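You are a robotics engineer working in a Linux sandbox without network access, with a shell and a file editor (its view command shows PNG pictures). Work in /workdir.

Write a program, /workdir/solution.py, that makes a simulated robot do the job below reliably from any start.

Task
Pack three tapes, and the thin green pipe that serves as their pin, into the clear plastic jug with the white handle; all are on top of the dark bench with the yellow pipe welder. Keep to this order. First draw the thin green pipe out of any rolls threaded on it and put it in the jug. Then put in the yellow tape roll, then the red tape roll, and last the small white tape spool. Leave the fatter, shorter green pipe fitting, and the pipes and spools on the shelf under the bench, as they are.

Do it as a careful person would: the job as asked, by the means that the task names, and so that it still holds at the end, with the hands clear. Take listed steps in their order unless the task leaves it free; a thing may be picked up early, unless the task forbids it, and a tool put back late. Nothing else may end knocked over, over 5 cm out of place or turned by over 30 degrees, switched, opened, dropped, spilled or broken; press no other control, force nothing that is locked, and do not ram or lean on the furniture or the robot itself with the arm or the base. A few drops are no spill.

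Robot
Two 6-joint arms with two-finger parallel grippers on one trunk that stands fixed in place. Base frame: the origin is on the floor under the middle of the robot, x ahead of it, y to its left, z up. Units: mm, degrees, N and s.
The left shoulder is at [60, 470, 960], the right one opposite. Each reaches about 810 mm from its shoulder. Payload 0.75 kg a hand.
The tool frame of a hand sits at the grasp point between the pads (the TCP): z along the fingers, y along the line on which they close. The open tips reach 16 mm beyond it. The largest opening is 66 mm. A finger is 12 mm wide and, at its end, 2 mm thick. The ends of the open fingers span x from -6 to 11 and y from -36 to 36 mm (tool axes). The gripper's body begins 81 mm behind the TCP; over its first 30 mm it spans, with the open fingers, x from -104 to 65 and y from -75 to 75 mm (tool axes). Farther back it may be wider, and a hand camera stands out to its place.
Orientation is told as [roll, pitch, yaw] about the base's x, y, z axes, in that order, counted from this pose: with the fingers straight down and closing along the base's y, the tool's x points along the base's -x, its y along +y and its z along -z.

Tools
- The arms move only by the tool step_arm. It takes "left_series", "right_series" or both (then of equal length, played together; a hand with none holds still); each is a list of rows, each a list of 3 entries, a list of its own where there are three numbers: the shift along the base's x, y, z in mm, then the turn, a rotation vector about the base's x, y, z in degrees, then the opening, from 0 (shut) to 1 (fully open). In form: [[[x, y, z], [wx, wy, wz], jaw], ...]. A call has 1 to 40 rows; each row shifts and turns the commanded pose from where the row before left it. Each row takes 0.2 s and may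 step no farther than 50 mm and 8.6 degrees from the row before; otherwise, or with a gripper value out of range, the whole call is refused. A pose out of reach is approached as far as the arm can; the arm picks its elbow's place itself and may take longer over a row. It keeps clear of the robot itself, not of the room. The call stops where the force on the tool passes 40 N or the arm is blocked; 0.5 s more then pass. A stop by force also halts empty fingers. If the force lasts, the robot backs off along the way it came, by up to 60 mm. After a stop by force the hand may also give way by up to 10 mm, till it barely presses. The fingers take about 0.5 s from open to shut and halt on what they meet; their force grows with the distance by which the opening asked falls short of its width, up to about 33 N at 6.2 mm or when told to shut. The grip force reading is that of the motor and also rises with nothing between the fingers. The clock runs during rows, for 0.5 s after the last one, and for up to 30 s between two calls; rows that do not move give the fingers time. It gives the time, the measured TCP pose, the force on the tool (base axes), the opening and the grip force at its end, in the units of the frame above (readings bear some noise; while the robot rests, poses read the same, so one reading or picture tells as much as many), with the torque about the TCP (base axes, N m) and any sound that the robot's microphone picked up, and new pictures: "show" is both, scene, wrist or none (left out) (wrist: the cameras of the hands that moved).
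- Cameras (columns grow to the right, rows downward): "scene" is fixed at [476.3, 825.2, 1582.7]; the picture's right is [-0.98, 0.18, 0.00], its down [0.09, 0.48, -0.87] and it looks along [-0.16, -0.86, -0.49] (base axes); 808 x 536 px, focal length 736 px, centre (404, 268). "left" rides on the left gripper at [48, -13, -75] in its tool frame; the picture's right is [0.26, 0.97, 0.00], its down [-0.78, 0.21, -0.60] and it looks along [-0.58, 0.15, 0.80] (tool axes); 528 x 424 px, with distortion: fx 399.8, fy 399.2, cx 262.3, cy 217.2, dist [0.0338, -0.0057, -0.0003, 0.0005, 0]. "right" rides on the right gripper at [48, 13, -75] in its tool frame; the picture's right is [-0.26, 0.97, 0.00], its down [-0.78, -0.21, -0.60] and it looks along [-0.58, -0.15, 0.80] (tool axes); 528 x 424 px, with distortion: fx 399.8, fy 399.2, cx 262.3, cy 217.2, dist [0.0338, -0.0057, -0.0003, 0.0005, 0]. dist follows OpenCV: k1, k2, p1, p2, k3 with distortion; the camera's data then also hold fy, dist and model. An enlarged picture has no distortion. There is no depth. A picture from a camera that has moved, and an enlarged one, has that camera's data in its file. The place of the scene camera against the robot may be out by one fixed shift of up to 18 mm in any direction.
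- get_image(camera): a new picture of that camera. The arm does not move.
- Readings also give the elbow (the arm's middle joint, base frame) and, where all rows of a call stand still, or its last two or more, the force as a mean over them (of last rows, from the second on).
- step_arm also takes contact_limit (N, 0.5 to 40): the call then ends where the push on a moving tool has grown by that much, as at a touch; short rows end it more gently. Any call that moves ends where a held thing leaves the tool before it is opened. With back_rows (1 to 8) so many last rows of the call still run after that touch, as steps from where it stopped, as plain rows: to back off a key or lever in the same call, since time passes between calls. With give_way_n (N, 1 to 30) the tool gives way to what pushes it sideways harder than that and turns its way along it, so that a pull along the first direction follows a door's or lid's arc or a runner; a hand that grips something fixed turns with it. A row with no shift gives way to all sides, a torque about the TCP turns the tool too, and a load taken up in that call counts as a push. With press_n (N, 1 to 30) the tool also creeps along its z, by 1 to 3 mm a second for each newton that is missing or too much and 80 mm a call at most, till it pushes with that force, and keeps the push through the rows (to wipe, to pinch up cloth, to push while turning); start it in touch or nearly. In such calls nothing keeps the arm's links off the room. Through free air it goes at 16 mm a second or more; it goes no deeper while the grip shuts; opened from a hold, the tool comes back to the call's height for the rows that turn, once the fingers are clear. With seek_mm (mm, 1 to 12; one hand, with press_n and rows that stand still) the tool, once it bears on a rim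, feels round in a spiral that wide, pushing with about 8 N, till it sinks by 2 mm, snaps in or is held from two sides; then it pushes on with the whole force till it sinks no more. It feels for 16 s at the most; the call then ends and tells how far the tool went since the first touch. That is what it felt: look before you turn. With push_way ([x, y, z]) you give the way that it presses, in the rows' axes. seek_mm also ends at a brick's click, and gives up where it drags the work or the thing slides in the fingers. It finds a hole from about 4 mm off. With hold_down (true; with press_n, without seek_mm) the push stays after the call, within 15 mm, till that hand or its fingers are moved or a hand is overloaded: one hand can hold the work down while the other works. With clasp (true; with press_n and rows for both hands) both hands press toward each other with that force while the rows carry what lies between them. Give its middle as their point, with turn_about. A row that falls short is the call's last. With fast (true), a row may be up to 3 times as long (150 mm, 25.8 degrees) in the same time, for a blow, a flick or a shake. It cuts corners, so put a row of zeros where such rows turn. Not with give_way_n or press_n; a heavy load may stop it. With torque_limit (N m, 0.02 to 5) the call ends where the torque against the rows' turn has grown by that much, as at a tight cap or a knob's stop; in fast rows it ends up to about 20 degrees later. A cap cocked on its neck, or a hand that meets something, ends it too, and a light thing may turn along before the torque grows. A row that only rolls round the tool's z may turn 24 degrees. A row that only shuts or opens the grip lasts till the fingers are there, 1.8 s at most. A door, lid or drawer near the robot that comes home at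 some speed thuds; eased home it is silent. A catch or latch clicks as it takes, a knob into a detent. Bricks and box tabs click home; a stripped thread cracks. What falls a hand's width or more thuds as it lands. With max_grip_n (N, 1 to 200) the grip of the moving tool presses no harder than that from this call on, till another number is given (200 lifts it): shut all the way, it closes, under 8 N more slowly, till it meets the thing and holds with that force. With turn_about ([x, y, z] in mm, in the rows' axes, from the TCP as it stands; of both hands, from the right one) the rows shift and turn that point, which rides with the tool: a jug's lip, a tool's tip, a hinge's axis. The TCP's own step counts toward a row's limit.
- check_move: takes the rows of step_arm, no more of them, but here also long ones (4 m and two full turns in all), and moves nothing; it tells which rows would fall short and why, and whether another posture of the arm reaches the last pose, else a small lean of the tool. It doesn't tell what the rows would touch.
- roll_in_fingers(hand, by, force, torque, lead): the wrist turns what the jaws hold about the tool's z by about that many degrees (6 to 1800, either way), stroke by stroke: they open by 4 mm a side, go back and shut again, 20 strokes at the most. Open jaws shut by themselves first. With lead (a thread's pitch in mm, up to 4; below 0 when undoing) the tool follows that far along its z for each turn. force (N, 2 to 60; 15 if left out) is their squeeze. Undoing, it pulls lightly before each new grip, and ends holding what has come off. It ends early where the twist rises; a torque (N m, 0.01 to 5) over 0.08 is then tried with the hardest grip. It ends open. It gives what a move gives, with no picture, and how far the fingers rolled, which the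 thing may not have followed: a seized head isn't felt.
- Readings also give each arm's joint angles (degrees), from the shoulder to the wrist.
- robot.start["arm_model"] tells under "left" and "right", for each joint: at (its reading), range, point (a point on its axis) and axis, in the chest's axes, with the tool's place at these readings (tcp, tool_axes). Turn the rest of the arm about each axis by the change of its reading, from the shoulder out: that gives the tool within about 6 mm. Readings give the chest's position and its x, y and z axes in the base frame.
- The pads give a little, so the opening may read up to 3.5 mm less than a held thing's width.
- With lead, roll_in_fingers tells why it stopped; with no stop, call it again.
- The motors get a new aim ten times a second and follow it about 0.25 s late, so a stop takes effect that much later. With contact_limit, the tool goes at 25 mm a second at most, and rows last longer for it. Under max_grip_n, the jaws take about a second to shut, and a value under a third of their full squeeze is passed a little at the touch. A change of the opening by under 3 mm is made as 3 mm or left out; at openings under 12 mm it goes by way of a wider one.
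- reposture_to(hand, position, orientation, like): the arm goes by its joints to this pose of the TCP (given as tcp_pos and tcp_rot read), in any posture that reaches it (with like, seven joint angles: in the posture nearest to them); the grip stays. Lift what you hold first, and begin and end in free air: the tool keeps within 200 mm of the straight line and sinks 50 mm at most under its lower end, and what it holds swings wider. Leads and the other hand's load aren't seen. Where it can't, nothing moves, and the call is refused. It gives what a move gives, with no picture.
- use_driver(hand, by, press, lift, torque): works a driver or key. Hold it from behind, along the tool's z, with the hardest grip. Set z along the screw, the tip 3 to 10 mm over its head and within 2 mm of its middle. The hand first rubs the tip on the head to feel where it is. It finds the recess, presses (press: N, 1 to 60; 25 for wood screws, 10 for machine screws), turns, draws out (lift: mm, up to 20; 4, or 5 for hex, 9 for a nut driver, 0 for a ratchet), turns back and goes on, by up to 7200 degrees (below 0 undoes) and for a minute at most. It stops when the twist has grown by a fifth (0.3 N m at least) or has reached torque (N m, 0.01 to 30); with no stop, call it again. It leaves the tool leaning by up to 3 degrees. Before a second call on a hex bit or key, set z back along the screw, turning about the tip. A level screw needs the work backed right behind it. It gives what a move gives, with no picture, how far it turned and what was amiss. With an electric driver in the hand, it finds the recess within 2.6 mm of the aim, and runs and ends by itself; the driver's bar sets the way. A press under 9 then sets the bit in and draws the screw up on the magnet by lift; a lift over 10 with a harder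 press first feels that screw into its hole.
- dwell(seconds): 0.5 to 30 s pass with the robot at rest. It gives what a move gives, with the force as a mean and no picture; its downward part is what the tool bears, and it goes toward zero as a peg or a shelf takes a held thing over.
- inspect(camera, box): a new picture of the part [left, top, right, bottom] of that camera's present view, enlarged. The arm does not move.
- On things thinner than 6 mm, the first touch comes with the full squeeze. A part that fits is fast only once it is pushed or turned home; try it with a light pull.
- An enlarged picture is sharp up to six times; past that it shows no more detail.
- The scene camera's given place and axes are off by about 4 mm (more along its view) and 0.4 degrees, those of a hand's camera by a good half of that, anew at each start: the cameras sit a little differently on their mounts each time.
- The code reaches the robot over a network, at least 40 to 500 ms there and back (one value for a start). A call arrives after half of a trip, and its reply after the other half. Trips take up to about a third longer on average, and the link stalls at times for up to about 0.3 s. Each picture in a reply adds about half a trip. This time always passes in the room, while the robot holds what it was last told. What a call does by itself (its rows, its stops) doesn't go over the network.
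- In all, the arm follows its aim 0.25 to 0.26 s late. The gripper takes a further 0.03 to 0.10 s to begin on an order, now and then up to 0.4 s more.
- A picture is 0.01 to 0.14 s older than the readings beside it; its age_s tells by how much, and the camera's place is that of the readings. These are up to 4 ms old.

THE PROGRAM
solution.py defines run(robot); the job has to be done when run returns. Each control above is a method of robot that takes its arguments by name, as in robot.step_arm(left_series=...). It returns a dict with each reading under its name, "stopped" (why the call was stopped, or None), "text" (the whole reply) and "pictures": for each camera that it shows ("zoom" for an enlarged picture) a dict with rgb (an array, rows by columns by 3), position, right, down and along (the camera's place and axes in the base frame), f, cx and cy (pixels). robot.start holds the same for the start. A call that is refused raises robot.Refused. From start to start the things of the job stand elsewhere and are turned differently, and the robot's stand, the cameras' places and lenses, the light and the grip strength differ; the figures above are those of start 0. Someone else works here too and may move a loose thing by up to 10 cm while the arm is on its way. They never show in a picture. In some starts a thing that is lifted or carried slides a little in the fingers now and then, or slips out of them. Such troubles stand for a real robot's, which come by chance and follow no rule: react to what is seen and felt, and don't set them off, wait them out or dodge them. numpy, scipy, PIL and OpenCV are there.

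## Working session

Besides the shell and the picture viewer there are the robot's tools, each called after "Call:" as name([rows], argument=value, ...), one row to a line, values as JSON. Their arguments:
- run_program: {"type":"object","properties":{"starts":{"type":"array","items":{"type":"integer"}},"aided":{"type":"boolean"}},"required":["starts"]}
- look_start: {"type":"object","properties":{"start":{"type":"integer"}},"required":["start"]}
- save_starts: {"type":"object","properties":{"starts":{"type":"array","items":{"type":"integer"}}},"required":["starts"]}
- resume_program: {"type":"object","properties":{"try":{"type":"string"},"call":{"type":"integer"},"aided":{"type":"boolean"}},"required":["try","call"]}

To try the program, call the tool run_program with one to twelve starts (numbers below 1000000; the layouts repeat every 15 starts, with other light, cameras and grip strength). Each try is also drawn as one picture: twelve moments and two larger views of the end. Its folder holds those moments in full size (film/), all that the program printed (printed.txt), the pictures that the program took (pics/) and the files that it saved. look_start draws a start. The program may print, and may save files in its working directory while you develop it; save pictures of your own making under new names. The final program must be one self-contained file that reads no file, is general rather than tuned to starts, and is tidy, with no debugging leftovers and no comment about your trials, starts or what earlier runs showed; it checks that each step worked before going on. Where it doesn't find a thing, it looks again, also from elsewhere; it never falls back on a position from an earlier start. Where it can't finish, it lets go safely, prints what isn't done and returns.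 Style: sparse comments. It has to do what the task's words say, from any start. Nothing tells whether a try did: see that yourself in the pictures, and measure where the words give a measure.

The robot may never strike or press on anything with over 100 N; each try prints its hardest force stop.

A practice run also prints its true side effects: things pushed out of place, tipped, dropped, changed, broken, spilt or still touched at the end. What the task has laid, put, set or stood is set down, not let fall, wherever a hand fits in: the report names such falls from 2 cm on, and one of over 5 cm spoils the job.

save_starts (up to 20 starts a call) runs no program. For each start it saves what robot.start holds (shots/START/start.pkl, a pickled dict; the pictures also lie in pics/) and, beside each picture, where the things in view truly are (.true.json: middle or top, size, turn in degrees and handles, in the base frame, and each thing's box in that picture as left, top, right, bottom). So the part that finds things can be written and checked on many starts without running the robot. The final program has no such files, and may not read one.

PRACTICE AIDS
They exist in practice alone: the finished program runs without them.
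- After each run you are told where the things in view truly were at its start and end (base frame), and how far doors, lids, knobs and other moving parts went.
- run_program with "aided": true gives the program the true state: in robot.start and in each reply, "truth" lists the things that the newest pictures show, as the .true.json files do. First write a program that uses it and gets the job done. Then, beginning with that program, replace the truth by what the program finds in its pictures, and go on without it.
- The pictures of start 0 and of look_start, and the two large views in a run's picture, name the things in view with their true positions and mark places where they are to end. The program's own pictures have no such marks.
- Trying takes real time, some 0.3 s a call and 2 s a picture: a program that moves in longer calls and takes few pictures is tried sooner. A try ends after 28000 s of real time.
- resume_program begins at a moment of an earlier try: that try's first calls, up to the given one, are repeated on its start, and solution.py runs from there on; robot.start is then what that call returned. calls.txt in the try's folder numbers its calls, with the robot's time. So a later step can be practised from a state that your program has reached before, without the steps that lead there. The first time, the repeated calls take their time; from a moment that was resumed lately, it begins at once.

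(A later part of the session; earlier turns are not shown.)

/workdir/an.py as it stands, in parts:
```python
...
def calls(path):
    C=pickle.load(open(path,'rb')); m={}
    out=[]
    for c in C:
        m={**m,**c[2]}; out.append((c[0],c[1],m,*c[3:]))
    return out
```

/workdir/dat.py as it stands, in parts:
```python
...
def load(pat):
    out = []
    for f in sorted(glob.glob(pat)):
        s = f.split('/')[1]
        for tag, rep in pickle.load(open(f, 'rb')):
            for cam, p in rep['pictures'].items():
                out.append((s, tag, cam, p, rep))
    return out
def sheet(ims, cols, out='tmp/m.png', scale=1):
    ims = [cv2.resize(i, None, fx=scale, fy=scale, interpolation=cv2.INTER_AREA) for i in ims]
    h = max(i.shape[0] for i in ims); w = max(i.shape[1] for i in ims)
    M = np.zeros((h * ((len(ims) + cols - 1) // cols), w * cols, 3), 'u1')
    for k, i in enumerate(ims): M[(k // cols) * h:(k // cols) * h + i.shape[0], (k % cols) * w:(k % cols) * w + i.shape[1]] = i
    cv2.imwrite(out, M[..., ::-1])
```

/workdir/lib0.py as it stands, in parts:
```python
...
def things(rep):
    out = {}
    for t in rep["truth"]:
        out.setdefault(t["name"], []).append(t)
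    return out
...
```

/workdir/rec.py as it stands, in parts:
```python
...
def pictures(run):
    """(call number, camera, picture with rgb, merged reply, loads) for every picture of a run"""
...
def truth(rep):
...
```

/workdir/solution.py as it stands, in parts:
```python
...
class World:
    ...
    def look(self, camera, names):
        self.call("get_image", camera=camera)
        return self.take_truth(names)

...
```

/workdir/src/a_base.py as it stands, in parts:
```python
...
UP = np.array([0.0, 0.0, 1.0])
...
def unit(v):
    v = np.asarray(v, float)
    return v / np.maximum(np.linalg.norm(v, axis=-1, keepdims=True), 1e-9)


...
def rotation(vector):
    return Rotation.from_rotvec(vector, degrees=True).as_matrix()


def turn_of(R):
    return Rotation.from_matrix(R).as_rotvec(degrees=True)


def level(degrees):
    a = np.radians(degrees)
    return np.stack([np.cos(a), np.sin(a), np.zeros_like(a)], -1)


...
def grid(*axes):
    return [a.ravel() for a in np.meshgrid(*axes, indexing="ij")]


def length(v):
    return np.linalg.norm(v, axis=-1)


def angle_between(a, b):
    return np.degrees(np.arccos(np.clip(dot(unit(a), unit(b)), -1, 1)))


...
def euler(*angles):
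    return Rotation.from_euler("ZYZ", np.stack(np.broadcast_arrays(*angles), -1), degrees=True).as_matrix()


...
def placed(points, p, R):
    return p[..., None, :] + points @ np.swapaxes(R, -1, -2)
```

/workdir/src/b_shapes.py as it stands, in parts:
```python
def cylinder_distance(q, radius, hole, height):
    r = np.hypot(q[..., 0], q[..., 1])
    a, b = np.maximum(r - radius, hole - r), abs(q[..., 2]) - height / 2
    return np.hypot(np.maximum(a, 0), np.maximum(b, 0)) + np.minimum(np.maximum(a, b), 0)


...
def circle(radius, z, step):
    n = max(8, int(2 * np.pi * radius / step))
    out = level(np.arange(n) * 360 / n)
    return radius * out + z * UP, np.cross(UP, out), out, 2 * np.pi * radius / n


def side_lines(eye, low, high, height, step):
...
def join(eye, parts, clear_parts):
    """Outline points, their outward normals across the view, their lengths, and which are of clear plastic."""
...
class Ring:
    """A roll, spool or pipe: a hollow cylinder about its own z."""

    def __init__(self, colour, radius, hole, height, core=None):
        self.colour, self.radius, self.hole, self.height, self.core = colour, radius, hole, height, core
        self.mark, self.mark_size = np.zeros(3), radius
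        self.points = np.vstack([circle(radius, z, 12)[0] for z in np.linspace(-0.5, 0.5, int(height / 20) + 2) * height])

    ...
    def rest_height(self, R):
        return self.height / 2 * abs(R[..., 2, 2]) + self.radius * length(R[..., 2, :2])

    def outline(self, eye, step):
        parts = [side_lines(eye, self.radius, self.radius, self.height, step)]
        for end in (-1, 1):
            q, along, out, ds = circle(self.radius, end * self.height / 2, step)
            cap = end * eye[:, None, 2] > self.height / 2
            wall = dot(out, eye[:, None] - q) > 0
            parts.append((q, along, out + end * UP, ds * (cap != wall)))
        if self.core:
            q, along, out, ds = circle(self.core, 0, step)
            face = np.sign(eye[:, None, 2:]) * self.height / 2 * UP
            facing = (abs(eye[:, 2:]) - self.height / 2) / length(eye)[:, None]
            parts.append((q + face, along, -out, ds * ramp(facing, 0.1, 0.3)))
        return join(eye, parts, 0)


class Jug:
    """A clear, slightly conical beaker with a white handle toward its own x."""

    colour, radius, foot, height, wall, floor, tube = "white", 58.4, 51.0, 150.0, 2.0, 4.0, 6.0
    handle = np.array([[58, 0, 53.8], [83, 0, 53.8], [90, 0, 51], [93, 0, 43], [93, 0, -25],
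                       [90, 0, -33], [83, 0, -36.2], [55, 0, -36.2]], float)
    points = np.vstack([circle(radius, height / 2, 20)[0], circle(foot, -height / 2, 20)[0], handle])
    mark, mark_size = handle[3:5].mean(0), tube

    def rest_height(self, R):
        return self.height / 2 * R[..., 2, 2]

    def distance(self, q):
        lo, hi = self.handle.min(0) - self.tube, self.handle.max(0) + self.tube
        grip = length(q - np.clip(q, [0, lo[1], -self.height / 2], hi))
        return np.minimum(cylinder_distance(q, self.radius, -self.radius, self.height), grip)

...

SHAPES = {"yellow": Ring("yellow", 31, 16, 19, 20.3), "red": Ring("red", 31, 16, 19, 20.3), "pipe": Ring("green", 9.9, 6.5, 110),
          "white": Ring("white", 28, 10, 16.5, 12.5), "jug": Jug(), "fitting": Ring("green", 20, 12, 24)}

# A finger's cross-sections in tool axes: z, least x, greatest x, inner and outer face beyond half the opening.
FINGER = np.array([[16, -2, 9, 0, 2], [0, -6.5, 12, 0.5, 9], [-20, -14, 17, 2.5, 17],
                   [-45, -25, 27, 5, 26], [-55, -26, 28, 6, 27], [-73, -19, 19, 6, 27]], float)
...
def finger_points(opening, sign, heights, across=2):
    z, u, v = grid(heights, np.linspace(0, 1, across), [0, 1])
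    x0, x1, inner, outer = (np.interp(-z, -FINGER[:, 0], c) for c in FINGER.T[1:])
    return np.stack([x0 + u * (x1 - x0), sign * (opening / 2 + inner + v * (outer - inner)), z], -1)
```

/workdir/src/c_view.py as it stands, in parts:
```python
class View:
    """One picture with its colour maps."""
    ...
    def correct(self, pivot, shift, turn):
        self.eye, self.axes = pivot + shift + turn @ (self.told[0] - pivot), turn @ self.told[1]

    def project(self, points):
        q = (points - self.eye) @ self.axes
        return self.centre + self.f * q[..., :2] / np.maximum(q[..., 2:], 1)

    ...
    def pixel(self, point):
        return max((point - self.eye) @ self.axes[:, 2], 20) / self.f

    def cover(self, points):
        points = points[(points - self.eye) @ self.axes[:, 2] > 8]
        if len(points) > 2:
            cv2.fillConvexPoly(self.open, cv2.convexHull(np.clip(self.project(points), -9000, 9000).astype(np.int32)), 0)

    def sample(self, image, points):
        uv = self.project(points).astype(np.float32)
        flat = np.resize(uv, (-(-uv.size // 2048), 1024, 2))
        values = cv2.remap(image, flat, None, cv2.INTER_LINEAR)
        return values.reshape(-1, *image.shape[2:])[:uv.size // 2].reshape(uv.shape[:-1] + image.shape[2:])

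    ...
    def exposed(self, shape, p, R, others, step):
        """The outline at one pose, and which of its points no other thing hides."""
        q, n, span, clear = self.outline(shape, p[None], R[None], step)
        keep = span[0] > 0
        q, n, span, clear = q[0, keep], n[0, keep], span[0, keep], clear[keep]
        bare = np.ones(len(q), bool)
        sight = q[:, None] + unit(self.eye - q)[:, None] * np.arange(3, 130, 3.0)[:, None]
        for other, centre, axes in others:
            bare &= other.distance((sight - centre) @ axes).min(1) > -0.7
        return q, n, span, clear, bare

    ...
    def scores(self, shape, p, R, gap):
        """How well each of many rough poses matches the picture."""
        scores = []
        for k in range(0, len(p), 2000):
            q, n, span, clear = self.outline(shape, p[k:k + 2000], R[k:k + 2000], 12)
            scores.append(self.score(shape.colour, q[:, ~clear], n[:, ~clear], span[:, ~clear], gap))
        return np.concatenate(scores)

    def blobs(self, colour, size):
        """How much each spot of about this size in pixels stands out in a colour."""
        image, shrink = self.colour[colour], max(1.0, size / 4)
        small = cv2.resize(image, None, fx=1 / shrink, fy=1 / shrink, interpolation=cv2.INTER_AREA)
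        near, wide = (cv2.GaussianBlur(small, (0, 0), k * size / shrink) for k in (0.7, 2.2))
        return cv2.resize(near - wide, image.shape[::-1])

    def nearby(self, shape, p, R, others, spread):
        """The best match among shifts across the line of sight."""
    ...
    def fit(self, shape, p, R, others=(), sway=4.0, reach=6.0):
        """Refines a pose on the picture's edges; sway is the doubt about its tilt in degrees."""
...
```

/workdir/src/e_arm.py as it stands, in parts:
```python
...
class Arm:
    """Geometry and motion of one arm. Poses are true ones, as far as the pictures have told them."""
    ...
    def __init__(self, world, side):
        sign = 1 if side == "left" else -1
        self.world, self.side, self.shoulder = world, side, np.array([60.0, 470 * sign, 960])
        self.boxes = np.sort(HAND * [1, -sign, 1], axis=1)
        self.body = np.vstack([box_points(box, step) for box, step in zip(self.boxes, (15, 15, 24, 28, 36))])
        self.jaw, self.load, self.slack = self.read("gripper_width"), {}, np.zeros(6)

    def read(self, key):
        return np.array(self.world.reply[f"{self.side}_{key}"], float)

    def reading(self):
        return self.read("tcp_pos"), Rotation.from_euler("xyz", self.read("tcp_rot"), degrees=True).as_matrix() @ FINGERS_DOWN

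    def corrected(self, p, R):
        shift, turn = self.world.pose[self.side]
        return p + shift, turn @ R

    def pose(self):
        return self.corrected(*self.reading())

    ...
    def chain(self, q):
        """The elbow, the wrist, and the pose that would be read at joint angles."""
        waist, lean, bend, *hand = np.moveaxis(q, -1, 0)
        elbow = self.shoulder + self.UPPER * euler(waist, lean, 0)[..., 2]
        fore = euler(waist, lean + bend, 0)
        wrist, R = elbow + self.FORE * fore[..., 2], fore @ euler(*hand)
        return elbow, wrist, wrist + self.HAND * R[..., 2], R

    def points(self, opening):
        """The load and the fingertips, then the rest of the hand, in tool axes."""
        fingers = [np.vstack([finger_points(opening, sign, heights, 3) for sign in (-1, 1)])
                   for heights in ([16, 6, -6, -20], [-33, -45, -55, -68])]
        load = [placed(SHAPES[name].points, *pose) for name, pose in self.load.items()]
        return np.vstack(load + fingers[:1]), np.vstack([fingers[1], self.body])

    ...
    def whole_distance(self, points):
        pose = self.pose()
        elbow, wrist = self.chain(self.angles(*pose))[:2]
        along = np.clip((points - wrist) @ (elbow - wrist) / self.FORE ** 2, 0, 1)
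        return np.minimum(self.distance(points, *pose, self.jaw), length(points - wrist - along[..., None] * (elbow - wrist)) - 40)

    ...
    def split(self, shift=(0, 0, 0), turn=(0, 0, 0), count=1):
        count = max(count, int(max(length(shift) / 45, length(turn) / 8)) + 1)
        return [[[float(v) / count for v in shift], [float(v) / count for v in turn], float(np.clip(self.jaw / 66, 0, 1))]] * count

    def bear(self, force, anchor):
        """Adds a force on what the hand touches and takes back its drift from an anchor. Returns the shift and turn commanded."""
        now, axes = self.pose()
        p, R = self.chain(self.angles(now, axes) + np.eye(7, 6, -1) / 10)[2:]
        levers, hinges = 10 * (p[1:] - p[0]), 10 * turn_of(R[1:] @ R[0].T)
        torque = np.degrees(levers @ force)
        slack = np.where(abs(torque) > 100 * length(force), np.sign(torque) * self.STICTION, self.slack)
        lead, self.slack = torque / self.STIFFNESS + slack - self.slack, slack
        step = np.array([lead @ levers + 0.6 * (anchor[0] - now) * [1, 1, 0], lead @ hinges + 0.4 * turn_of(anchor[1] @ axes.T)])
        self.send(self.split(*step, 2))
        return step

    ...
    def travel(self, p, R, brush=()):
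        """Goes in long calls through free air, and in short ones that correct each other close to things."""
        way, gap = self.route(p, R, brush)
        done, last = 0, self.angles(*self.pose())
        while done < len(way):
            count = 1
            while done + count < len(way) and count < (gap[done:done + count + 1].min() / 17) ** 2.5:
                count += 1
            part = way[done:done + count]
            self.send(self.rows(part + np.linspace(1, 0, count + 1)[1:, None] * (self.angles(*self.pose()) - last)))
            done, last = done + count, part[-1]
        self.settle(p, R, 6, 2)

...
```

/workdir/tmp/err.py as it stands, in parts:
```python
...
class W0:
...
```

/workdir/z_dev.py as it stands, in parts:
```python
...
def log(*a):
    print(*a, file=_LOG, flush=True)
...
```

View /workdir/start0/pics/000_scene.png

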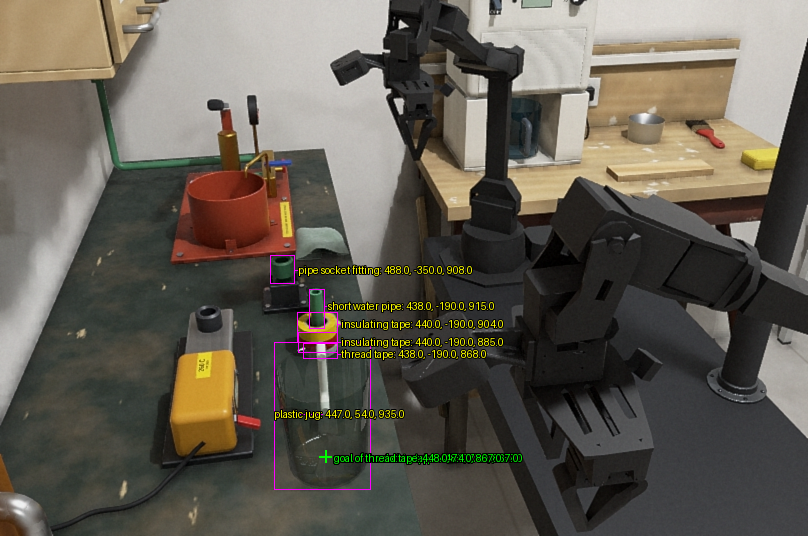

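```bash
cd /workdir && python3 tmp/err.py runs/009_start8 runs/009_start12 runs/010_start* runs/011_start* > /dev/null 2>&1; cat > tmp/err2.py <<'E'
import sys; sys.path.insert(0,'/workdir')
from an import *
from scipy.optimize import minimize
from collections import defaultdict
D=pickle.load(open('tmp/err.pkl','rb')); G=defaultdict(list)
rep=pickle.load(open('runs/009_start8/calls.pkl','rb'))[0][2]; w=W0(rep)
P0i=np.diag(1/np.array([36.]*3+[9.]*3))
for run,k,cam,q,x,P,p,R in D:
    a=w.arms[cam]; pp,RR=a.chain(q+np.eye(7,6,-1)/10)[2:]
    J=np.hstack([10*(pp[1:]-pp[0]),10*turn_of(RR[1:]@RR[0].T)]).T
    L=np.linalg.inv(P)-P0i+1e-4*np.eye(6); z=np.linalg.solve(L,np.linalg.solve(P,x))
    e,wr=a.chain(q)[:2]
    arm=lambda c,o: np.hypot(*(c-o)[:2])*np.sign((c-o)[:2]@level(q[0])[:2])
    hc=wr+100*R[:,2]
    tau=np.array([0,1.0*arm(hc,a.shoulder)+.8*arm((e+wr)/2,a.shoulder)+.4*arm(e,a.shoulder),1.0*arm(hc,e)+.8*arm((e+wr)/2,e),0,0,0])/500
    G[run,cam].append((q,J,z,np.linalg.inv(L),R,tau))
print(len(D),len(G))
def nll(th,use,show=False):
    s=np.exp(th); tot=0; res=[]
    for g in G.values():
        n=len(g); z=np.concatenate([o[2] for o in g]); J=np.vstack([o[1] for o in g]); q=np.array([o[0] for o in g])
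        C=np.zeros((6*n,6*n))
        for i,o in enumerate(g): C[6*i:6*i+6,6*i:6*i+6]+=o[3]+np.diag([s[0]**2]*3+[s[1]**2]*3)
        if 'c' in use: C+=np.kron(np.ones((n,n)),np.diag([s[2]**2]*3+[s[3]**2]*3))
        if 'j' in use: C+=J@np.diag(s[4:10]**2)@J.T
        if 'm' in use:
            K=np.exp(-length(q[:,None]-q)/s[12]); C+=np.kron(K,np.diag([s[10]**2]*3+[s[11]**2]*3))
        if 't' in use:
            T=np.vstack([np.kron(np.eye(2),o[4]) for o in g]); C+=T@np.diag([s[13]**2]*3+[s[14]**2]*3)@T.T
        if 'g' in use:
            z=z-np.concatenate([o[1]@(o[5]*[0,th[15],th[16],0,0,0]) for o in g])
        Lc=np.linalg.cholesky(C); y=np.linalg.solve(Lc,z); tot+=.5*y@y+np.log(np.diag(Lc)).sum()
    return tot
th0=np.r_[np.log([1,.3,3,1.5,.5,.5,.5,1,1,1,2,.7,150,1.5,.3]),0,0]
for use in('c','cm','j','jt','jtm','jtcm','jtgm'):
    r=minimize(nll,th0,args=(use,),method='L-BFGS-B',options=dict(maxiter=25)); np.set_printoptions(precision=2); print(use,round(r.fun,1),np.exp(r.x[:15]),r.x[15:],flush=True)
E
OMP_NUM_THREADS=1 timeout 550 python3 tmp/err2.py
```

```text
219 24
c 2167.5 [  3.45   0.69   3.94   1.95   0.5    0.5    0.5    1.     1.     1.     2.     0.7  150.     1.5    0.3 ] [0. 0.]
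cm 1715.0 [  0.     0.     0.03   1.3    0.5    0.5    0.5    1.     1.     1.     5.61   1.52 304.72   1.5    0.3 ] [0. 0.]
j 1733.3 [  1.33   0.22   3.     1.5    1.08   0.48   0.66   2.75   1.36   1.93   2.     0.7  150.     1.5    0.3 ] [0. 0.]
jt 1602.8 [  0.8    0.16   3.     1.5    1.05   0.31   0.2    2.73   1.07   1.78   2.     0.7  150.     2.41   0.58] [0. 0.]
jtm 1512.0 [  0.     0.     3.     1.5    1.06   0.16   0.01   2.72   1.09   1.8    2.36   0.59 251.4    1.7    0.31] [0. 0.]
jtcm 1511.3 [  0.01   0.     1.84   0.05   1.06   0.15   0.01   2.71   1.1    1.81   1.9    0.5  163.79   1.67   0.35] [0. 0.]
jtgm 1511.5 [  0.02   0.     3.     1.5    1.06   0.14   0.05   2.73   1.08   1.8    2.42   0.6  265.     1.7    0.27] [0.03 0.03]
```

```bash
cd /workdir && cat t3.py | head -70; cat dat.py; ls shots/3 shots/3/pics; ls runs/006_start20 | head; python3 -c "
import json;d=json.load(open('shots/3/pics/000_scene.true.json'));print([(t['name'],t['centre']) for t in (d if isinstance(d,list) else d['things'])])"
```

```text
from dev import *
import pickle
D=load('runs/006*/data.pkl'); ims=[]
for s,t,c,p,r in D:
    if t=='jug' and s[-2:] in('20','21'):
        v=mkview(c,p,r); ims.append(v)
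for (p,R),pic,rep in pickle.load(open('runs/007_start5/hand.pkl','rb'))[:2]: ims.append(mkview('right',rep['pictures']['right'],rep))
out=[]
for v in ims:
    im=(255*(v.rgb/255)**.5).astype('u1'); cs,_=cv2.findContours(v.open.astype('u1'),cv2.RETR_LIST,cv2.CHAIN_APPROX_NONE); cv2.drawContours(im,cs,-1,(255,0,255),1); out.append(im)
sheet(out,3,scale=.9)
import pickle, glob, numpy as np, cv2
def load(pat):
    out = []
    for f in sorted(glob.glob(pat)):
        s = f.split('/')[1]
        for tag, rep in pickle.load(open(f, 'rb')):
            for cam, p in rep['pictures'].items():
                out.append((s, tag, cam, p, rep))
    return out
def sheet(ims, cols, out='tmp/m.png', scale=1):
    ims = [cv2.resize(i, None, fx=scale, fy=scale, interpolation=cv2.INTER_AREA) for i in ims]
    h = max(i.shape[0] for i in ims); w = max(i.shape[1] for i in ims)
    M = np.zeros((h * ((len(ims) + cols - 1) // cols), w * cols, 3), 'u1')
    for k, i in enumerate(ims): M[(k // cols) * h:(k // cols) * h + i.shape[0], (k % cols) * w:(k % cols) * w + i.shape[1]] = i
    cv2.imwrite(out, M[..., ::-1])
shots/3:
pics
start.pkl

shots/3/pics:
000_left.json
000_left.png
000_left.true.json
000_right.json
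000_right.png
000_right.true.json
000_scene.json
000_scene.png
000_scene.true.json
calls.txt
data.pkl
film
film.png
log.txt
pics
printed.txt
solution.py
[('short water pipe', [438.0, -140.0, 915.0]), ('plastic jug', [407.0, 80.0, 935.0]), ('insulating tape', [440.0, -140.0, 904.0]), ('insulating tape', [440.0, -140.0, 885.0]), ('thread tape', [438.0, -140.0, 868.0]), ('pipe socket fitting', [488.0, -300.0, 908.0])]
```

```bash
cd /workdir && cp -r src old/src_011 && python3 - <<'E'
import re
def sub(f,a,b):
    t=open(f).read(); assert a in t,(f,a); open(f,'w').write(t.replace(a,b))
f='src/b_shapes.py'
sub(f,'''    def __init__(self, colour, radius, hole, height, core=None):
        self.colour, self.radius, self.hole, self.height, self.core = colour, radius, hole, height, core
''','''    def __init__(self, colour, radius, hole, height, core, floors):
        self.colour, self.radius, self.hole, self.height, self.core, self.floors = colour, radius, hole, height, core, floors
''')
sub(f,'''    def outline(self, eye, step):
        parts = [side_lines(eye, self.radius''','''    def stances(self):
        """Ways to stand, the likeliest first: axes, and the heights over the bench of what it may stand on."""
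        return [(np.eye(3)[None], self.floors), (euler(np.arange(0, 180, 10), 90, 0), [0, 18][:1 + (self.radius < 18)]),
                (euler(*grid(np.arange(0, 360, 20), [18, 36, 70]), 0), [0])]

    def outline(self, eye, step):
        parts = [side_lines(eye, self.radius''')
sub(f,'''    mark, mark_size = handle[3:5].mean(0), tube
''','''    mark, mark_size, floors = handle[3:5].mean(0), tube, [0]

    def stances(self):
        return [(euler(np.arange(0, 360, 12), 0, 0), self.floors)]
''')
sub(f,'''SHAPES = {"yellow": Ring("yellow", 31, 16, 19, 20.3), "red": Ring("red", 31, 16, 19, 20.3), "pipe": Ring("green", 9.9, 6.5, 110),
          "white": Ring("white", 28, 10, 16.5, 12.5), "jug": Jug(), "fitting": Ring("green", 20, 12, 24)}
''','''SHAPES = {"jug": Jug(),
          "yellow": Ring("yellow", 31, 16, 19, 20.3, [0, 17.7, 36]),
          "pipe": Ring("green", 9.9, 6.5, 110, None, [0]),
          "red": Ring("red", 31, 16, 19, 20.3, [0, 17.2, 36]),
          "white": Ring("white", 28, 10, 16.5, 12.5, [0, 19, 38]),
          "fitting": Ring("green", 20, 12, 24, None, [0, 20, 40, 60, 80])}
''')
f='src/c_view.py'
sub(f,'''        return max((point - self.eye) @ self.axes[:, 2], 20) / self.f''','''        return np.maximum((point - self.eye) @ self.axes[:, 2], 20) / self.f''')
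sub(f,'''        sight = q[:, None] + unit(self.eye - q)[:, None] * np.arange(3, 130, 3.0)[:, None]
        for other, centre, axes in others:
            bare &= other.distance((sight - centre) @ axes).min(1) > -0.7
''','''        sight = q[:, None] + unit(self.eye - q)[:, None] * np.geomspace(3, max(length(self.eye - p) - 40, 10), 36)[:, None]
        for distance in others:
            bare &= distance(sight).min(1) > -0.7
''')
sub(f,'''    def blobs(self, colour, size):
        """How much each spot of about this size in pixels stands out in a colour."""
        image, shrink = self.colour[colour], max(1.0, size / 4)
        small = cv2.resize(image, None, fx=1 / shrink, fy=1 / shrink, interpolation=cv2.INTER_AREA)
        near, wide = (cv2.GaussianBlur(small, (0, 0), k * size / shrink) for k in (0.7, 2.2))
        return cv2.resize(near - wide, image.shape[::-1])
''','''    def blobs(self, shape, points):
        """How much a spot of a shape's colour and size stands out at each point."""
        image, values = self.colour[shape.colour], np.zeros(len(points))
        sizes = np.exp2(np.log2(shape.mark_size / self.pixel(points)).round())
        for size in np.unique(sizes[sizes < 200]):
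            shrink = max(1.0, size / 4)
            small = cv2.resize(image, None, fx=1 / shrink, fy=1 / shrink, interpolation=cv2.INTER_AREA)
            near, wide = (cv2.GaussianBlur(small, (0, 0), k * size / shrink) for k in (0.7, 2.2))
            values[sizes == size] = self.sample(cv2.resize(near - wide, image.shape[::-1]), points[sizes == size])
        return values

    def guesses(self, shape, stance, places, count):
        """The best rough poses of a stance over places on the bench, each apart from the others."""
        axes, floors = stance
        marks = np.vstack([places + (floor + shape.rest_height(axes).mean() + shape.mark[2]) * UP for floor in floors])
        strength = self.blobs(shape, marks)
        best = np.argsort(-strength)[:min(18000 // len(axes), 5000, (strength > 0.015).sum())]
        if len(best):
            mark, R = grid(best, np.arange(len(axes)))
            rise = shape.rest_height(axes) - shape.rest_height(axes).mean()
            p, R = marks[mark] + rise[R, None] * UP - axes[R] @ shape.mark, axes[R]
            score = self.scores(shape, p, R, max(3.0, 1.5 * self.pixel(marks[best[0]])))
            for _ in range(count):
                k = score.argmax()
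                if score[k] > 0.12:
                    yield p[k], R[k]
                score[length(p - p[k]) < 15] = 0
''')
f='src/e_arm.py'
sub(f,'''        shift, turn = self.world.pose[self.side]
        return p + shift, turn @ R
''','''        return p + self.error[:3], rotation(self.error[3:]) @ R
''')
sub(f,'''        shift, turn = self.world.pose[self.side]
        R = turn.T @ R
        wrist = p - shift - self.HAND''','''        R = rotation(-self.error[3:]) @ R
        wrist = p - self.error[:3] - self.HAND''')
sub(f,'''self.jaw, self.load, self.slack = self.read("gripper_width"), {}, np.zeros(6)''','''self.jaw, self.load, self.slack, self.error = self.read("gripper_width"), {}, np.zeros(6), np.zeros(6)''')
sub(f,'''    def points(self, opening):
        """The load''','''    def jacobian(self):
        """The shift and turn of the tool for a degree of each joint."""
        p, R = self.chain(self.angles(*self.pose()) + np.eye(7, 6, -1) / 10)[2:]
        return 10 * np.hstack([p[1:] - p[0], turn_of(R[1:] @ R[0].T)]).T

    def points(self, opening):
        """The load''')
sub(f,'''        now, axes = self.pose()
        p, R = self.chain(self.angles(now, axes) + np.eye(7, 6, -1) / 10)[2:]
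        levers, hinges = 10 * (p[1:] - p[0]), 10 * turn_of(R[1:] @ R[0].T)
''','''        (now, axes), (levers, hinges) = self.pose(), np.split(self.jacobian().T, 2, 1)
''')
sub(f,'(gap[done:done + count + 1].min() / 17) ** 2.5','(max(gap[done:done + count + 1].min(), 0) / 17) ** 2.5')
E
cat > src/d_world.py <<'E'
class Belief:
    """A Kalman filter over the things' poses, the bench's height and the arms' errors. An arm's error is made of
    the offsets of its joints, a part that drifts with its posture, and the error of its camera's mount."""

    DRIFT = np.repeat([2.5, 0.6], 3)
    ARM = np.r_[1.1, 0.3, 0.3, 2.8, 1.2, 1.9, DRIFT, np.repeat([1.8, 0.3], 3)]

    def __init__(self):
        doubts = {"left": self.ARM, "right": self.ARM, "bench": [30], **{name: np.zeros(6) for name in SHAPES}}
        parts = np.split(np.eye(sum(map(len, doubts.values()))), np.cumsum([len(d) for d in doubts.values()]))
        self.part = dict(zip(doubts, parts))
        self.spread = np.diag(np.concatenate(list(doubts.values())) ** 2.0)
        self.state, self.pose = 860 * self.part["bench"][0], {}

    def blur(self, part, keep, doubt):
        fade = 1 - (1 - keep) * part.sum(0)
        self.state, self.spread = fade * self.state, np.outer(fade, fade) * self.spread + part.T @ np.diag(np.square(doubt)) @ part

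    def doubt(self, H):
        return np.sqrt(np.diag(H @ self.spread @ H.T))

    def weight(self, H, information):
        return np.linalg.solve(information @ H @ self.spread @ H.T + np.eye(len(H)), information)

    def surprise(self, H, information, residual):
        return residual @ self.weight(H, information) @ residual

    def update(self, H, information, residual):
        gain = self.spread @ H.T @ self.weight(H, information)
        change = gain @ residual
        self.state, self.spread = self.state + change, self.spread - gain @ H @ self.spread
        self.spread = (self.spread + self.spread.T) / 2
        for name, (p, R) in self.pose.items():
            shift, turn = np.split(self.part[name] @ change, 2)
            self.pose[name] = p + shift, rotation(turn) @ R


class World:
    """What the robot knows of the bench, and the looking that keeps it up to date."""

    PLACES = np.stack(grid(np.arange(200, 720, 4.0), np.arange(-640, 640, 4.0), [0]), -1)

    def __init__(self, robot):
        self.robot, self.reply, self.belief = robot, robot.start, Belief()
        self.pose, self.lost, self.resting, self.packed = self.belief.pose, set(SHAPES), set(), []
        self.arms = {side: Arm(self, side) for side in ("left", "right")}
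        self.back = 0

    @property
    def bench(self):
        return self.belief.part["bench"][0] @ self.belief.state

    def other(self, arm):
        return self.arms["left" if arm.side == "right" else "right"]

    def loose(self):
        """The things that are neither held nor packed."""
        return [name for name in SHAPES if name not in self.packed and not any(name in arm.load for arm in self.arms.values())]

    def call(self, tool, **options):
        before = {arm: arm.read("joint angles") for arm in self.arms.values()}
        reply = getattr(self.robot, tool)(**options)
        self.reply = {**self.reply, **reply}
        for arm, angles in before.items():
            keep = np.exp(-length(arm.read("joint angles") - angles) / 250)
            self.belief.blur(self.belief.part[arm.side][6:12], keep, np.sqrt(1 - keep ** 2) * Belief.DRIFT)
            arm.error = self.errors(arm, 0) @ self.belief.state
        return reply

    def errors(self, arm, mount):
        """How the hand's error, or with mount that of its camera, follows from the filter's state."""
        return np.hstack([arm.jacobian(), np.eye(6), mount * np.kron(np.eye(2), arm.reading()[1])]) @ self.belief.part[arm.side]

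    def place(self, name, pose, mm, degrees):
        self.pose[name] = pose
        self.belief.blur(self.belief.part[name], 0, np.repeat([mm, degrees], 3))
        self.resting.discard(name)

    def touch(self, names, mm, degrees):
        for name in names:
            self.belief.blur(self.belief.part[name], 1, np.repeat([mm, degrees], 3))
            self.resting.discard(name)

    def distance_to(self, name):
        p, R = self.pose[name]
        return lambda q: SHAPES[name].distance((q - p) @ R)

    def obstacles(self, arm):
        """Behind the things the bench is taken to be full of tools. The fitting sits on a stand."""
        yield "bench", lambda q: q[..., 2] - self.bench
        yield "arm", lambda q: self.other(arm).whole_distance(q) - 8
        yield "tools", lambda q: length(np.maximum(q[..., ::2] * [-1, 1] + [self.back, -self.bench - 100], 0))
        for name in self.loose():
            if name == "fitting" and name in self.pose:
                yield name, lambda q: cylinder_distance(q - self.pose["fitting"][0] + 88 * UP, 26, -26, 200)
            elif name in self.pose:
                yield name, self.distance_to(name)

    def view(self, arm):
        view = View(self.call("get_image", camera=arm.side)["pictures"][arm.side])
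        self.aim(view, arm)
        for sign in (-1, 1):
            view.cover(placed(finger_points(arm.read("gripper_width") - 3, sign, FINGER[:5, 0]), *arm.pose()))
        return view

    def aim(self, view, arm):
        for each in self.arms.values():
            each.error = self.errors(each, 0) @ self.belief.state
        shift, turn = np.split(self.errors(arm, 1) @ self.belief.state, 2)
        view.correct(arm.reading()[0], shift, rotation(turn))

    def screens(self, arm, name):
        """What may hide parts of a thing from a hand's camera."""
        for each in self.arms.values():
            self.pose.update({held: carried(*each.pose(), hold) for held, hold in each.load.items()})
        solid = [k for k in self.pose if k not in (name, "jug", *self.packed, *self.lost)]
        return [self.distance_to(k) for k in solid] + [lambda q: self.other(arm).whole_distance(q) - 3]

    def sensitivity(self, arm, name):
        lever = np.eye(6)
        lever[:3, 3:] = np.radians(np.cross(np.eye(3), self.pose[name][0] - arm.reading()[0])).T
        return self.belief.part[name] - lever @ self.errors(arm, 1)

    def evidence(self, arm, name, sighting):
        p, R = self.pose[name]
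        softened = np.linalg.solve(np.eye(6) + sighting.information * np.repeat([0.5, 0.3], 3), sighting.information)
        return self.sensitivity(arm, name), softened, np.r_[sighting.p - p, turn_of(sighting.R @ R.T)]

    def track(self, view, arm, name):
        shape, (p, R), screens = SHAPES[name], self.pose[name], self.screens(arm, name)
        doubt = self.belief.doubt(self.sensitivity(arm, name))
        start = view.nearby(shape, p, R, screens, np.clip(doubt[:3].max(), 4, 20))
        return view.fit(shape, start, R, screens, np.clip(doubt[3:5].max(), 4, 12))

    def search(self, view, name, screens=()):
        """The most convincing sighting of a thing anywhere on the bench."""
        shape, found = SHAPES[name], []
        places = self.PLACES + self.bench * UP
        places = places[(abs(view.project(places) - view.centre) < view.centre + 40 / view.pixel(places)[:, None]).all(1)]
        leeway = 10 + 2 * self.belief.doubt(self.belief.part["bench"])[0]
        for order, stance in enumerate(shape.stances()[:1 if name == "fitting" else None]):
            for p, R in view.guesses(shape, stance, places, 6 if name == "jug" else 3) if len(places) else ():
                sighting = view.fit(shape, p, R, screens, 10 if order else 3, 9)
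                floor, slack = sighting.p[2] - shape.rest_height(sighting.R) - self.bench, leeway + 15 * view.pixel(p)
                if sighting.match > 0.52 and sighting.shown > 0.25 and -slack < floor < shape.floors[-1] + slack:
                    found.append((sighting.evidence - 0.04 * order, sighting))
            if found and max(each.match for _, each in found) > 0.7:
                break
        return max(found, key=lambda pair: pair[0])[1] if found else None

    def rest(self, name):
        """A thing that seems to stand flat on the bench, or on rolls, is taken to do so exactly."""
        (p, R), part = self.pose[name], self.belief.part[name]
        axis = R[:, 2] * np.sign(R[2, 2])
        H, information = np.vstack([part[2] - self.belief.part["bench"], part[3:5]]), np.diag([0.7, 3, 3])
        residuals = [np.r_[self.bench + floor + SHAPES[name].height / 2 - p[2], np.degrees(np.cross(axis, UP))[:2]]
                     for floor in SHAPES[name].floors]
        likely = [r for r in residuals if self.belief.surprise(H, information, r) < 14]
        if len(likely) == 1 and axis[2] > 0.97 and name != "fitting":
            self.belief.update(H, information, likely[0])
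            self.resting.add(name)

    def look(self, arm, wanted=()):
        """Takes a picture with a hand's camera and returns the things seen. Wanted ones are sought all over it."""
        view, seen = self.view(arm), []
        for name in sorted(self.loose(), key=lambda name: name in self.lost):
            sighting, missing = None, False
            if name in self.pose:
                sighting = self.track(view, arm, name)
                missing = sighting.shown > 0.4
                if sighting.match < 0.5 or sighting.shown < 0.2 or self.belief.surprise(*self.evidence(arm, name, sighting)) > 25:
                    sighting = None
            if sighting is None and (missing or name in wanted):
                sighting = self.search(view, name, self.screens(arm, name))
                if sighting:
                    self.place(name, (sighting.p, sighting.R), 40, 15)
                elif missing:
                    self.lost.add(name)
            if sighting:
                self.belief.update(*self.evidence(arm, name, sighting))
                if name not in self.resting:
                    self.rest(name)
                self.aim(view, arm)
                self.lost.discard(name)
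                self.back = max(self.back, self.pose[name][0][0] + {"jug": 65, "fitting": 0}.get(name, 100))
                seen.append(name)
        return seen

    def hints(self, names):
        """Where the scene camera seems to see things."""
        view = View(self.call("get_image", camera="scene")["pictures"]["scene"])
        return {name: sighting.p for name in names if (sighting := self.search(view, name))}
E
cat >> src/a_base.py <<'E'


def held(p, R, pose):
    """A pose in the axes of a hand at p and R."""
    return R.T @ (pose[0] - p), R.T @ pose[1]


def carried(p, R, hold):
    return p + R @ hold[0], R @ hold[1]
E
cat > rp.py <<'E'
# replays recorded runs through the World
import sys,time,rec
from rec import *
for _f in sorted(glob.glob('/workdir/src/[a-f]_*.py')): exec(compile(open(_f).read(), _f, 'exec'))
np.set_printoptions(precision=1,suppress=True,linewidth=200)
class Fake:
    def __init__(s,start): s.start=start
    def get_image(s,camera): return {**s.rep,'pictures':{camera:s.pic}}
def err(w,n,T):
    p,R=w.pose[n]; e=p-T[n][0]; return f"{n[0]}({e[0]:.0f},{e[1]:.0f},{e[2]:.0f}|{angle_between(R[:,2]*np.sign(R[2,2]),UP):.0f}/{T[n][2]:.0f})"+('' if n in w.resting else '*')
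if __name__=='__main__':
  for run in sys.argv[1:]:
    P=pictures(run); f=Fake(P[0][3]); w=World(f); print('==',run)
    for k,cam,pic,rep,loads,_ in P:
        f.rep,f.pic=rep,pic; T=rec.truth(rep); t=time.time()
        if 'fitting' in T: T['fitting']=(T['fitting'][0]+26*UP,*T['fitting'][1:])
        if cam=='scene':
            if k==0: print('scene',{n:(p-T[n][0]).round() if n in T else p for n,p in w.hints(SHAPES).items()},round(time.time()-t,1))
            continue
        for s,l in loads.items(): w.arms[s].load=l
        seen=w.look(w.arms[cam],w.lost)
        print(k,cam[0],' '.join(err(w,n,T) if n in T else n+str(w.pose[n][0]) for n in seen),'lost',''.join(n[0] for n in w.lost),'b%.0f'%w.bench,'%.1fs'%(time.time()-t))
E
export OMP_NUM_THREADS=1; python3 rp.py runs/009_start12 runs/011_start21
```

```text
== runs/009_start12
scene {'jug': array([-9., -1.,  2.]), 'yellow': array([-2., -0., 11.]), 'pipe': array([-14., -16.,  -6.]), 'white': array([ 171., -137.,   18.]), 'fitting': array([-1.,  4., 17.])} 4.0
0 r y(9,-17,6|1/0)* p(23,-12,-15|0/0) r(24,-15,-28|73/0)* f(-0,-18,8|1/0)* lost jw b845 2.9s
0 l j(378,376,-6|7/0)* lost w b845 2.0s
2 l w(220,233,5|90/0)* lost  b845 1.1s
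4 r j(381,412,-0|9/0)* y(2,-4,4|0/0) p(4,-1,2|0/0) r(2,-3,5|0/0)* f(-3,-4,3|0/0)* lost w b862 1.3s
7 r y(3,-4,3|0/0) p(5,-2,0|1/0) w(198,-17,21|32/0)* lost  b861 1.1s
9 r p(5,-2,0|1/0) w(249,-25,12|22/0)* lost  b861 1.1s
25 r y(6,-5,2|0/0) p(8,-3,1|0/0) r(7,-5,2|0/0)* w(54,334,22|88/0)* lost j b861 3.0s
28 r y(7,-1,0|0/0) p(9,1,-0|0/0) w(50,324,31|84/0)* lost j b860 1.4s
31 r y(7,-1,0|0/0) p(9,1,0|0/0) lost j b860 1.4s
38 l p(3,-2,-0|1/0) f(3,-0,-3|4/0)* lost j b859 1.3s
41 l p(3,-1,-1|1/0) f(-34,146,-23|0/0)* j(10,-582,-0|1/0) lost  b859 1.5s
57 r y(-2,-7,-1|0/0) lost  b859 0.3s
62 r  lost  b859 0.3s
67 l  lost  b859 0.3s
68 r y(10,5,-1|0/0) lost w b859 1.1s
77 l w(210,213,19|88/0)* lost  b859 1.1s
83 l p(45,10,-10|4/55)* w(181,217,-0|87/0)* lost  b859 1.4s
86 l y(11,4,-1|0/0) lost  b859 0.3s
89 l y(11,4,-1|0/0) lost  b859 0.3s
96 l p(42,11,-19|8/55)* w(172,214,2|87/0)* lost  b859 0.2s
97 r p(18,6,-1|81/55)* r(7,-1,1|0/0) lost w b859 1.5s
103 l  lost w b859 1.0s
109 l y(13,13,3|89/90)* p(21,10,-6|31/55)* lost w b859 2.2s
111 l r(8,-0,0|0/0) lost w b859 1.1s
114 l r(8,-0,0|0/0) lost w b859 1.1s
123 l p(17,7,-6|33/55)* lost w b859 1.0s
124 r y(12,6,-3|90/90)* lost wp b860 1.5s
129 l  lost wp b860 1.2s
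135 l r(10,7,2|89/90)* p(17,5,-7|35/56)* w(19,10,-3|15/0)* lost  b860 1.5s
137 l w(8,1,-0|0/0) lost f b860 0.5s
140 l w(8,1,-0|0/0) lost f b859 0.4s
147 l y(12,5,-2|90/90)* p(15,5,-5|38/56)* r(9,6,0|89/90)* lost f b860 0.3s
148 r y(11,4,-2|90/90)* lost rfp b860 1.7s
152 l y(11,4,-2|90/90)* r(9,5,-1|89/90)* lost fp b860 0.6s
158 l y(11,4,-2|90/90)* r(10,5,-1|89/90)* w(217,-11,-62|75/108)* p(14,4,-5|38/56)* lost f b860 1.0s
160 l p(10,5,-3|47/56)* r(13,-4,-10|80/90)* w(10,5,-4|72/108)* lost fy b860 2.2s
== runs/011_start21
scene {'jug': array([ 15., -18.,  -5.]), 'yellow': array([ 4., 11., 19.]), 'pipe': array([ 31., -50.,  -3.]), 'fitting': array([ 28., -40., -21.])} 2.7
0 r y(-2,-21,-4|2/0)* w(146,-62,77|85/0)* f(-0,-18,1|2/0)* lost jrp b860 2.9s
0 l j(300,506,-12|0/0) lost rp b848 1.4s
3 l y(-9,1,-3|0/0) w(-25,141,32|71/0)* f(-8,2,-3|2/0)* p(34,-109,-4|0/0) lost r b856 1.8s
5 r j(444,670,-3|1/0) y(-3,3,-1|0/0) p(-1,5,-3|0/0) w(177,96,20|35/0)* f(-1,5,-1|1/0)* r(-3,4,-2|0/0)* lost  b857 2.6s
9 l y(-3,4,-1|0/0) p(-2,5,-1|0/0) w(334,100,-2|0/0) f(-2,5,-0|1/0)* lost  b858 1.1s
11 l y(-3,4,-0|0/0) p(-2,4,-1|0/0) w(329,103,18|0/0) f(-2,6,0|2/0)* lost  b859 0.4s
19 r p(-3,5,-1|0/0) lost  b858 0.3s
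21 r p(-3,5,-2|0/0) lost  b858 0.3s
48 l y(-6,3,-1|0/1) r(-5,4,-4|1/1) lost w b857 1.1s
```

```bash
cd /workdir && cat > ds.py <<'E'
# searches every recorded picture for every thing; stores the candidates with their errors
from rp import *
import pickle
from multiprocessing import Pool
def items():
    out=[]
    for run in sorted(glob.glob('runs/009*')+glob.glob('runs/010*')+glob.glob('runs/011*')):
        for k,cam,pic,rep,loads,_ in pictures(run):
            if (cam!='scene' or k==0): out.append((run[5:],k,cam,pic,rep,loads))
    return out
def setup(it):
    run,k,cam,pic,rep,loads=it
    f=Fake(rep); f.rep,f.pic=rep,pic; w=World(f); w.belief.spread[36,36]=9
    for s,l in loads.items(): w.arms[s].load=l
    T=rec.truth(rep)
    if 'fitting' in T: T['fitting']=(T['fitting'][0]+26*UP,*T['fitting'][1:])
    if cam=='scene': return w,View(pic),None,T
    a=w.arms[cam]
    return w,w.view(a),a,T
def one(i):
    it=I[i]; w,v,a,T=setup(it); res=[]
    for n in w.loose():
        if n in NAMES:
            s=w.search(v,n,[] if a is None else [lambda q:w.other(a).whole_distance(q)-3])
            res.append((i,n,s,None if s is None or n not in T else length(s.p-T[n][0]),T.get(n)))
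    return res
I=items(); NAMES=sys.argv[1].split(',') if len(sys.argv)>1 else list(SHAPES)
if __name__=='__main__':
    with Pool(2) as P: R=sum(P.map(one,range(0,len(I),int(sys.argv[2]) if len(sys.argv)>2 else 1),4),[])
    pickle.dump(R,open('tmp/ds.pkl','wb'))
    for n in NAMES:
        r=[x for x in R if x[1]==n]; tp=[x for x in r if x[3] is not None and x[3]<45]; fp=[x for x in r if x[2] and not(x[3] is not None and x[3]<45)]
        print(n,'pictures',len(r),'in truth',sum(x[4] is not None for x in r),'true',len(tp),np.percentile([x[2].match for x in tp],[5,25,50,75])*100,'false',len(fp),np.percentile([x[2].match for x in fp] or [0],[25,50,75,100])*100)
E
cat > dv.py <<'E'
from ds import *
from dat import sheet
R=pickle.load(open('tmp/ds.pkl','rb')); n,kind=sys.argv[1:3]
good=lambda x: x[3] is not None and x[3]<45
r=[x for x in R if x[1]==n and {'fp':x[2] and not good(x),'tp':good(x),'fn':x[4] is not None and not good(x)}[kind]]
if kind!='fn': r.sort(key=lambda x:x[2].match*(-1 if kind=='fp' else 1))
ims=[]
for i,_,s,e,T in r[::int(sys.argv[3]) if len(sys.argv)>3 else 1][:24]:
    w,v,a,_=setup(I[i]); p,A=(T[0],T[1]) if kind=='fn' else (s.p,s.R)
    q,_,span,_=v.outline(SHAPES[n],p[None],A[None],5); uv=v.project(q[0][span[0]>0]); c=v.project(p); h=max(abs(uv-c).max()*1.3,20); h=min(h,300); sc=100/h
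    im=cv2.warpAffine((255*(v.rgb/255)**.6*(.5+.5*v.open[...,None])).astype('u1'),np.array([[sc,0,100-sc*c[0]],[0,sc,100-sc*c[1]]]),(200,200))
    for u in ((uv-c)*sc+100).astype(int): cv2.circle(im,tuple(map(int,u)),0,(255,0,255))
    cv2.putText(im,f"{i} "+(f"{s.match:.2f} {s.shown:.2f}" if s else ''),(2,12),0,.42,(0,255,255)); ims.append(im)
sheet(ims,6)
E
export OMP_NUM_THREADS=1; time python3 ds.py jug,yellow,pipe,red,white,fitting 2; python3 dv.py white fp 3; cp tmp/m.png tmp/m1.png; python3 dv.py jug fp 1
```

```text
jug pictures 149 in truth 149 true 26 [57.2 69.6 79.  80.7] false 30 [57.6 64.5 67.2 84.8]
yellow pictures 141 in truth 141 true 73 [58.9 67.4 73.7 80.1] false 8 [56.8 65.6 68.6 83.7]
pipe pictures 138 in truth 138 true 63 [54.7 62.6 67.3 73.6] false 8 [66.  68.9 79.1 85.9]
red pictures 142 in truth 142 true 15 [54.1 66.9 69.3 90.4] false 11 [57.3 63.5 67.9 83.1]
white pictures 145 in truth 145 true 11 [57.6 72.5 77.4 86.5] false 86 [ 56.4  62.4  73.6 100. ]
fitting pictures 149 in truth 149 true 44 [55.2 59.8 64.  69.2] false 14 [58.9 61.4 67.4 79.4]
real	4m30.024s
user	8m8.137s
sys	0m8.133s
```

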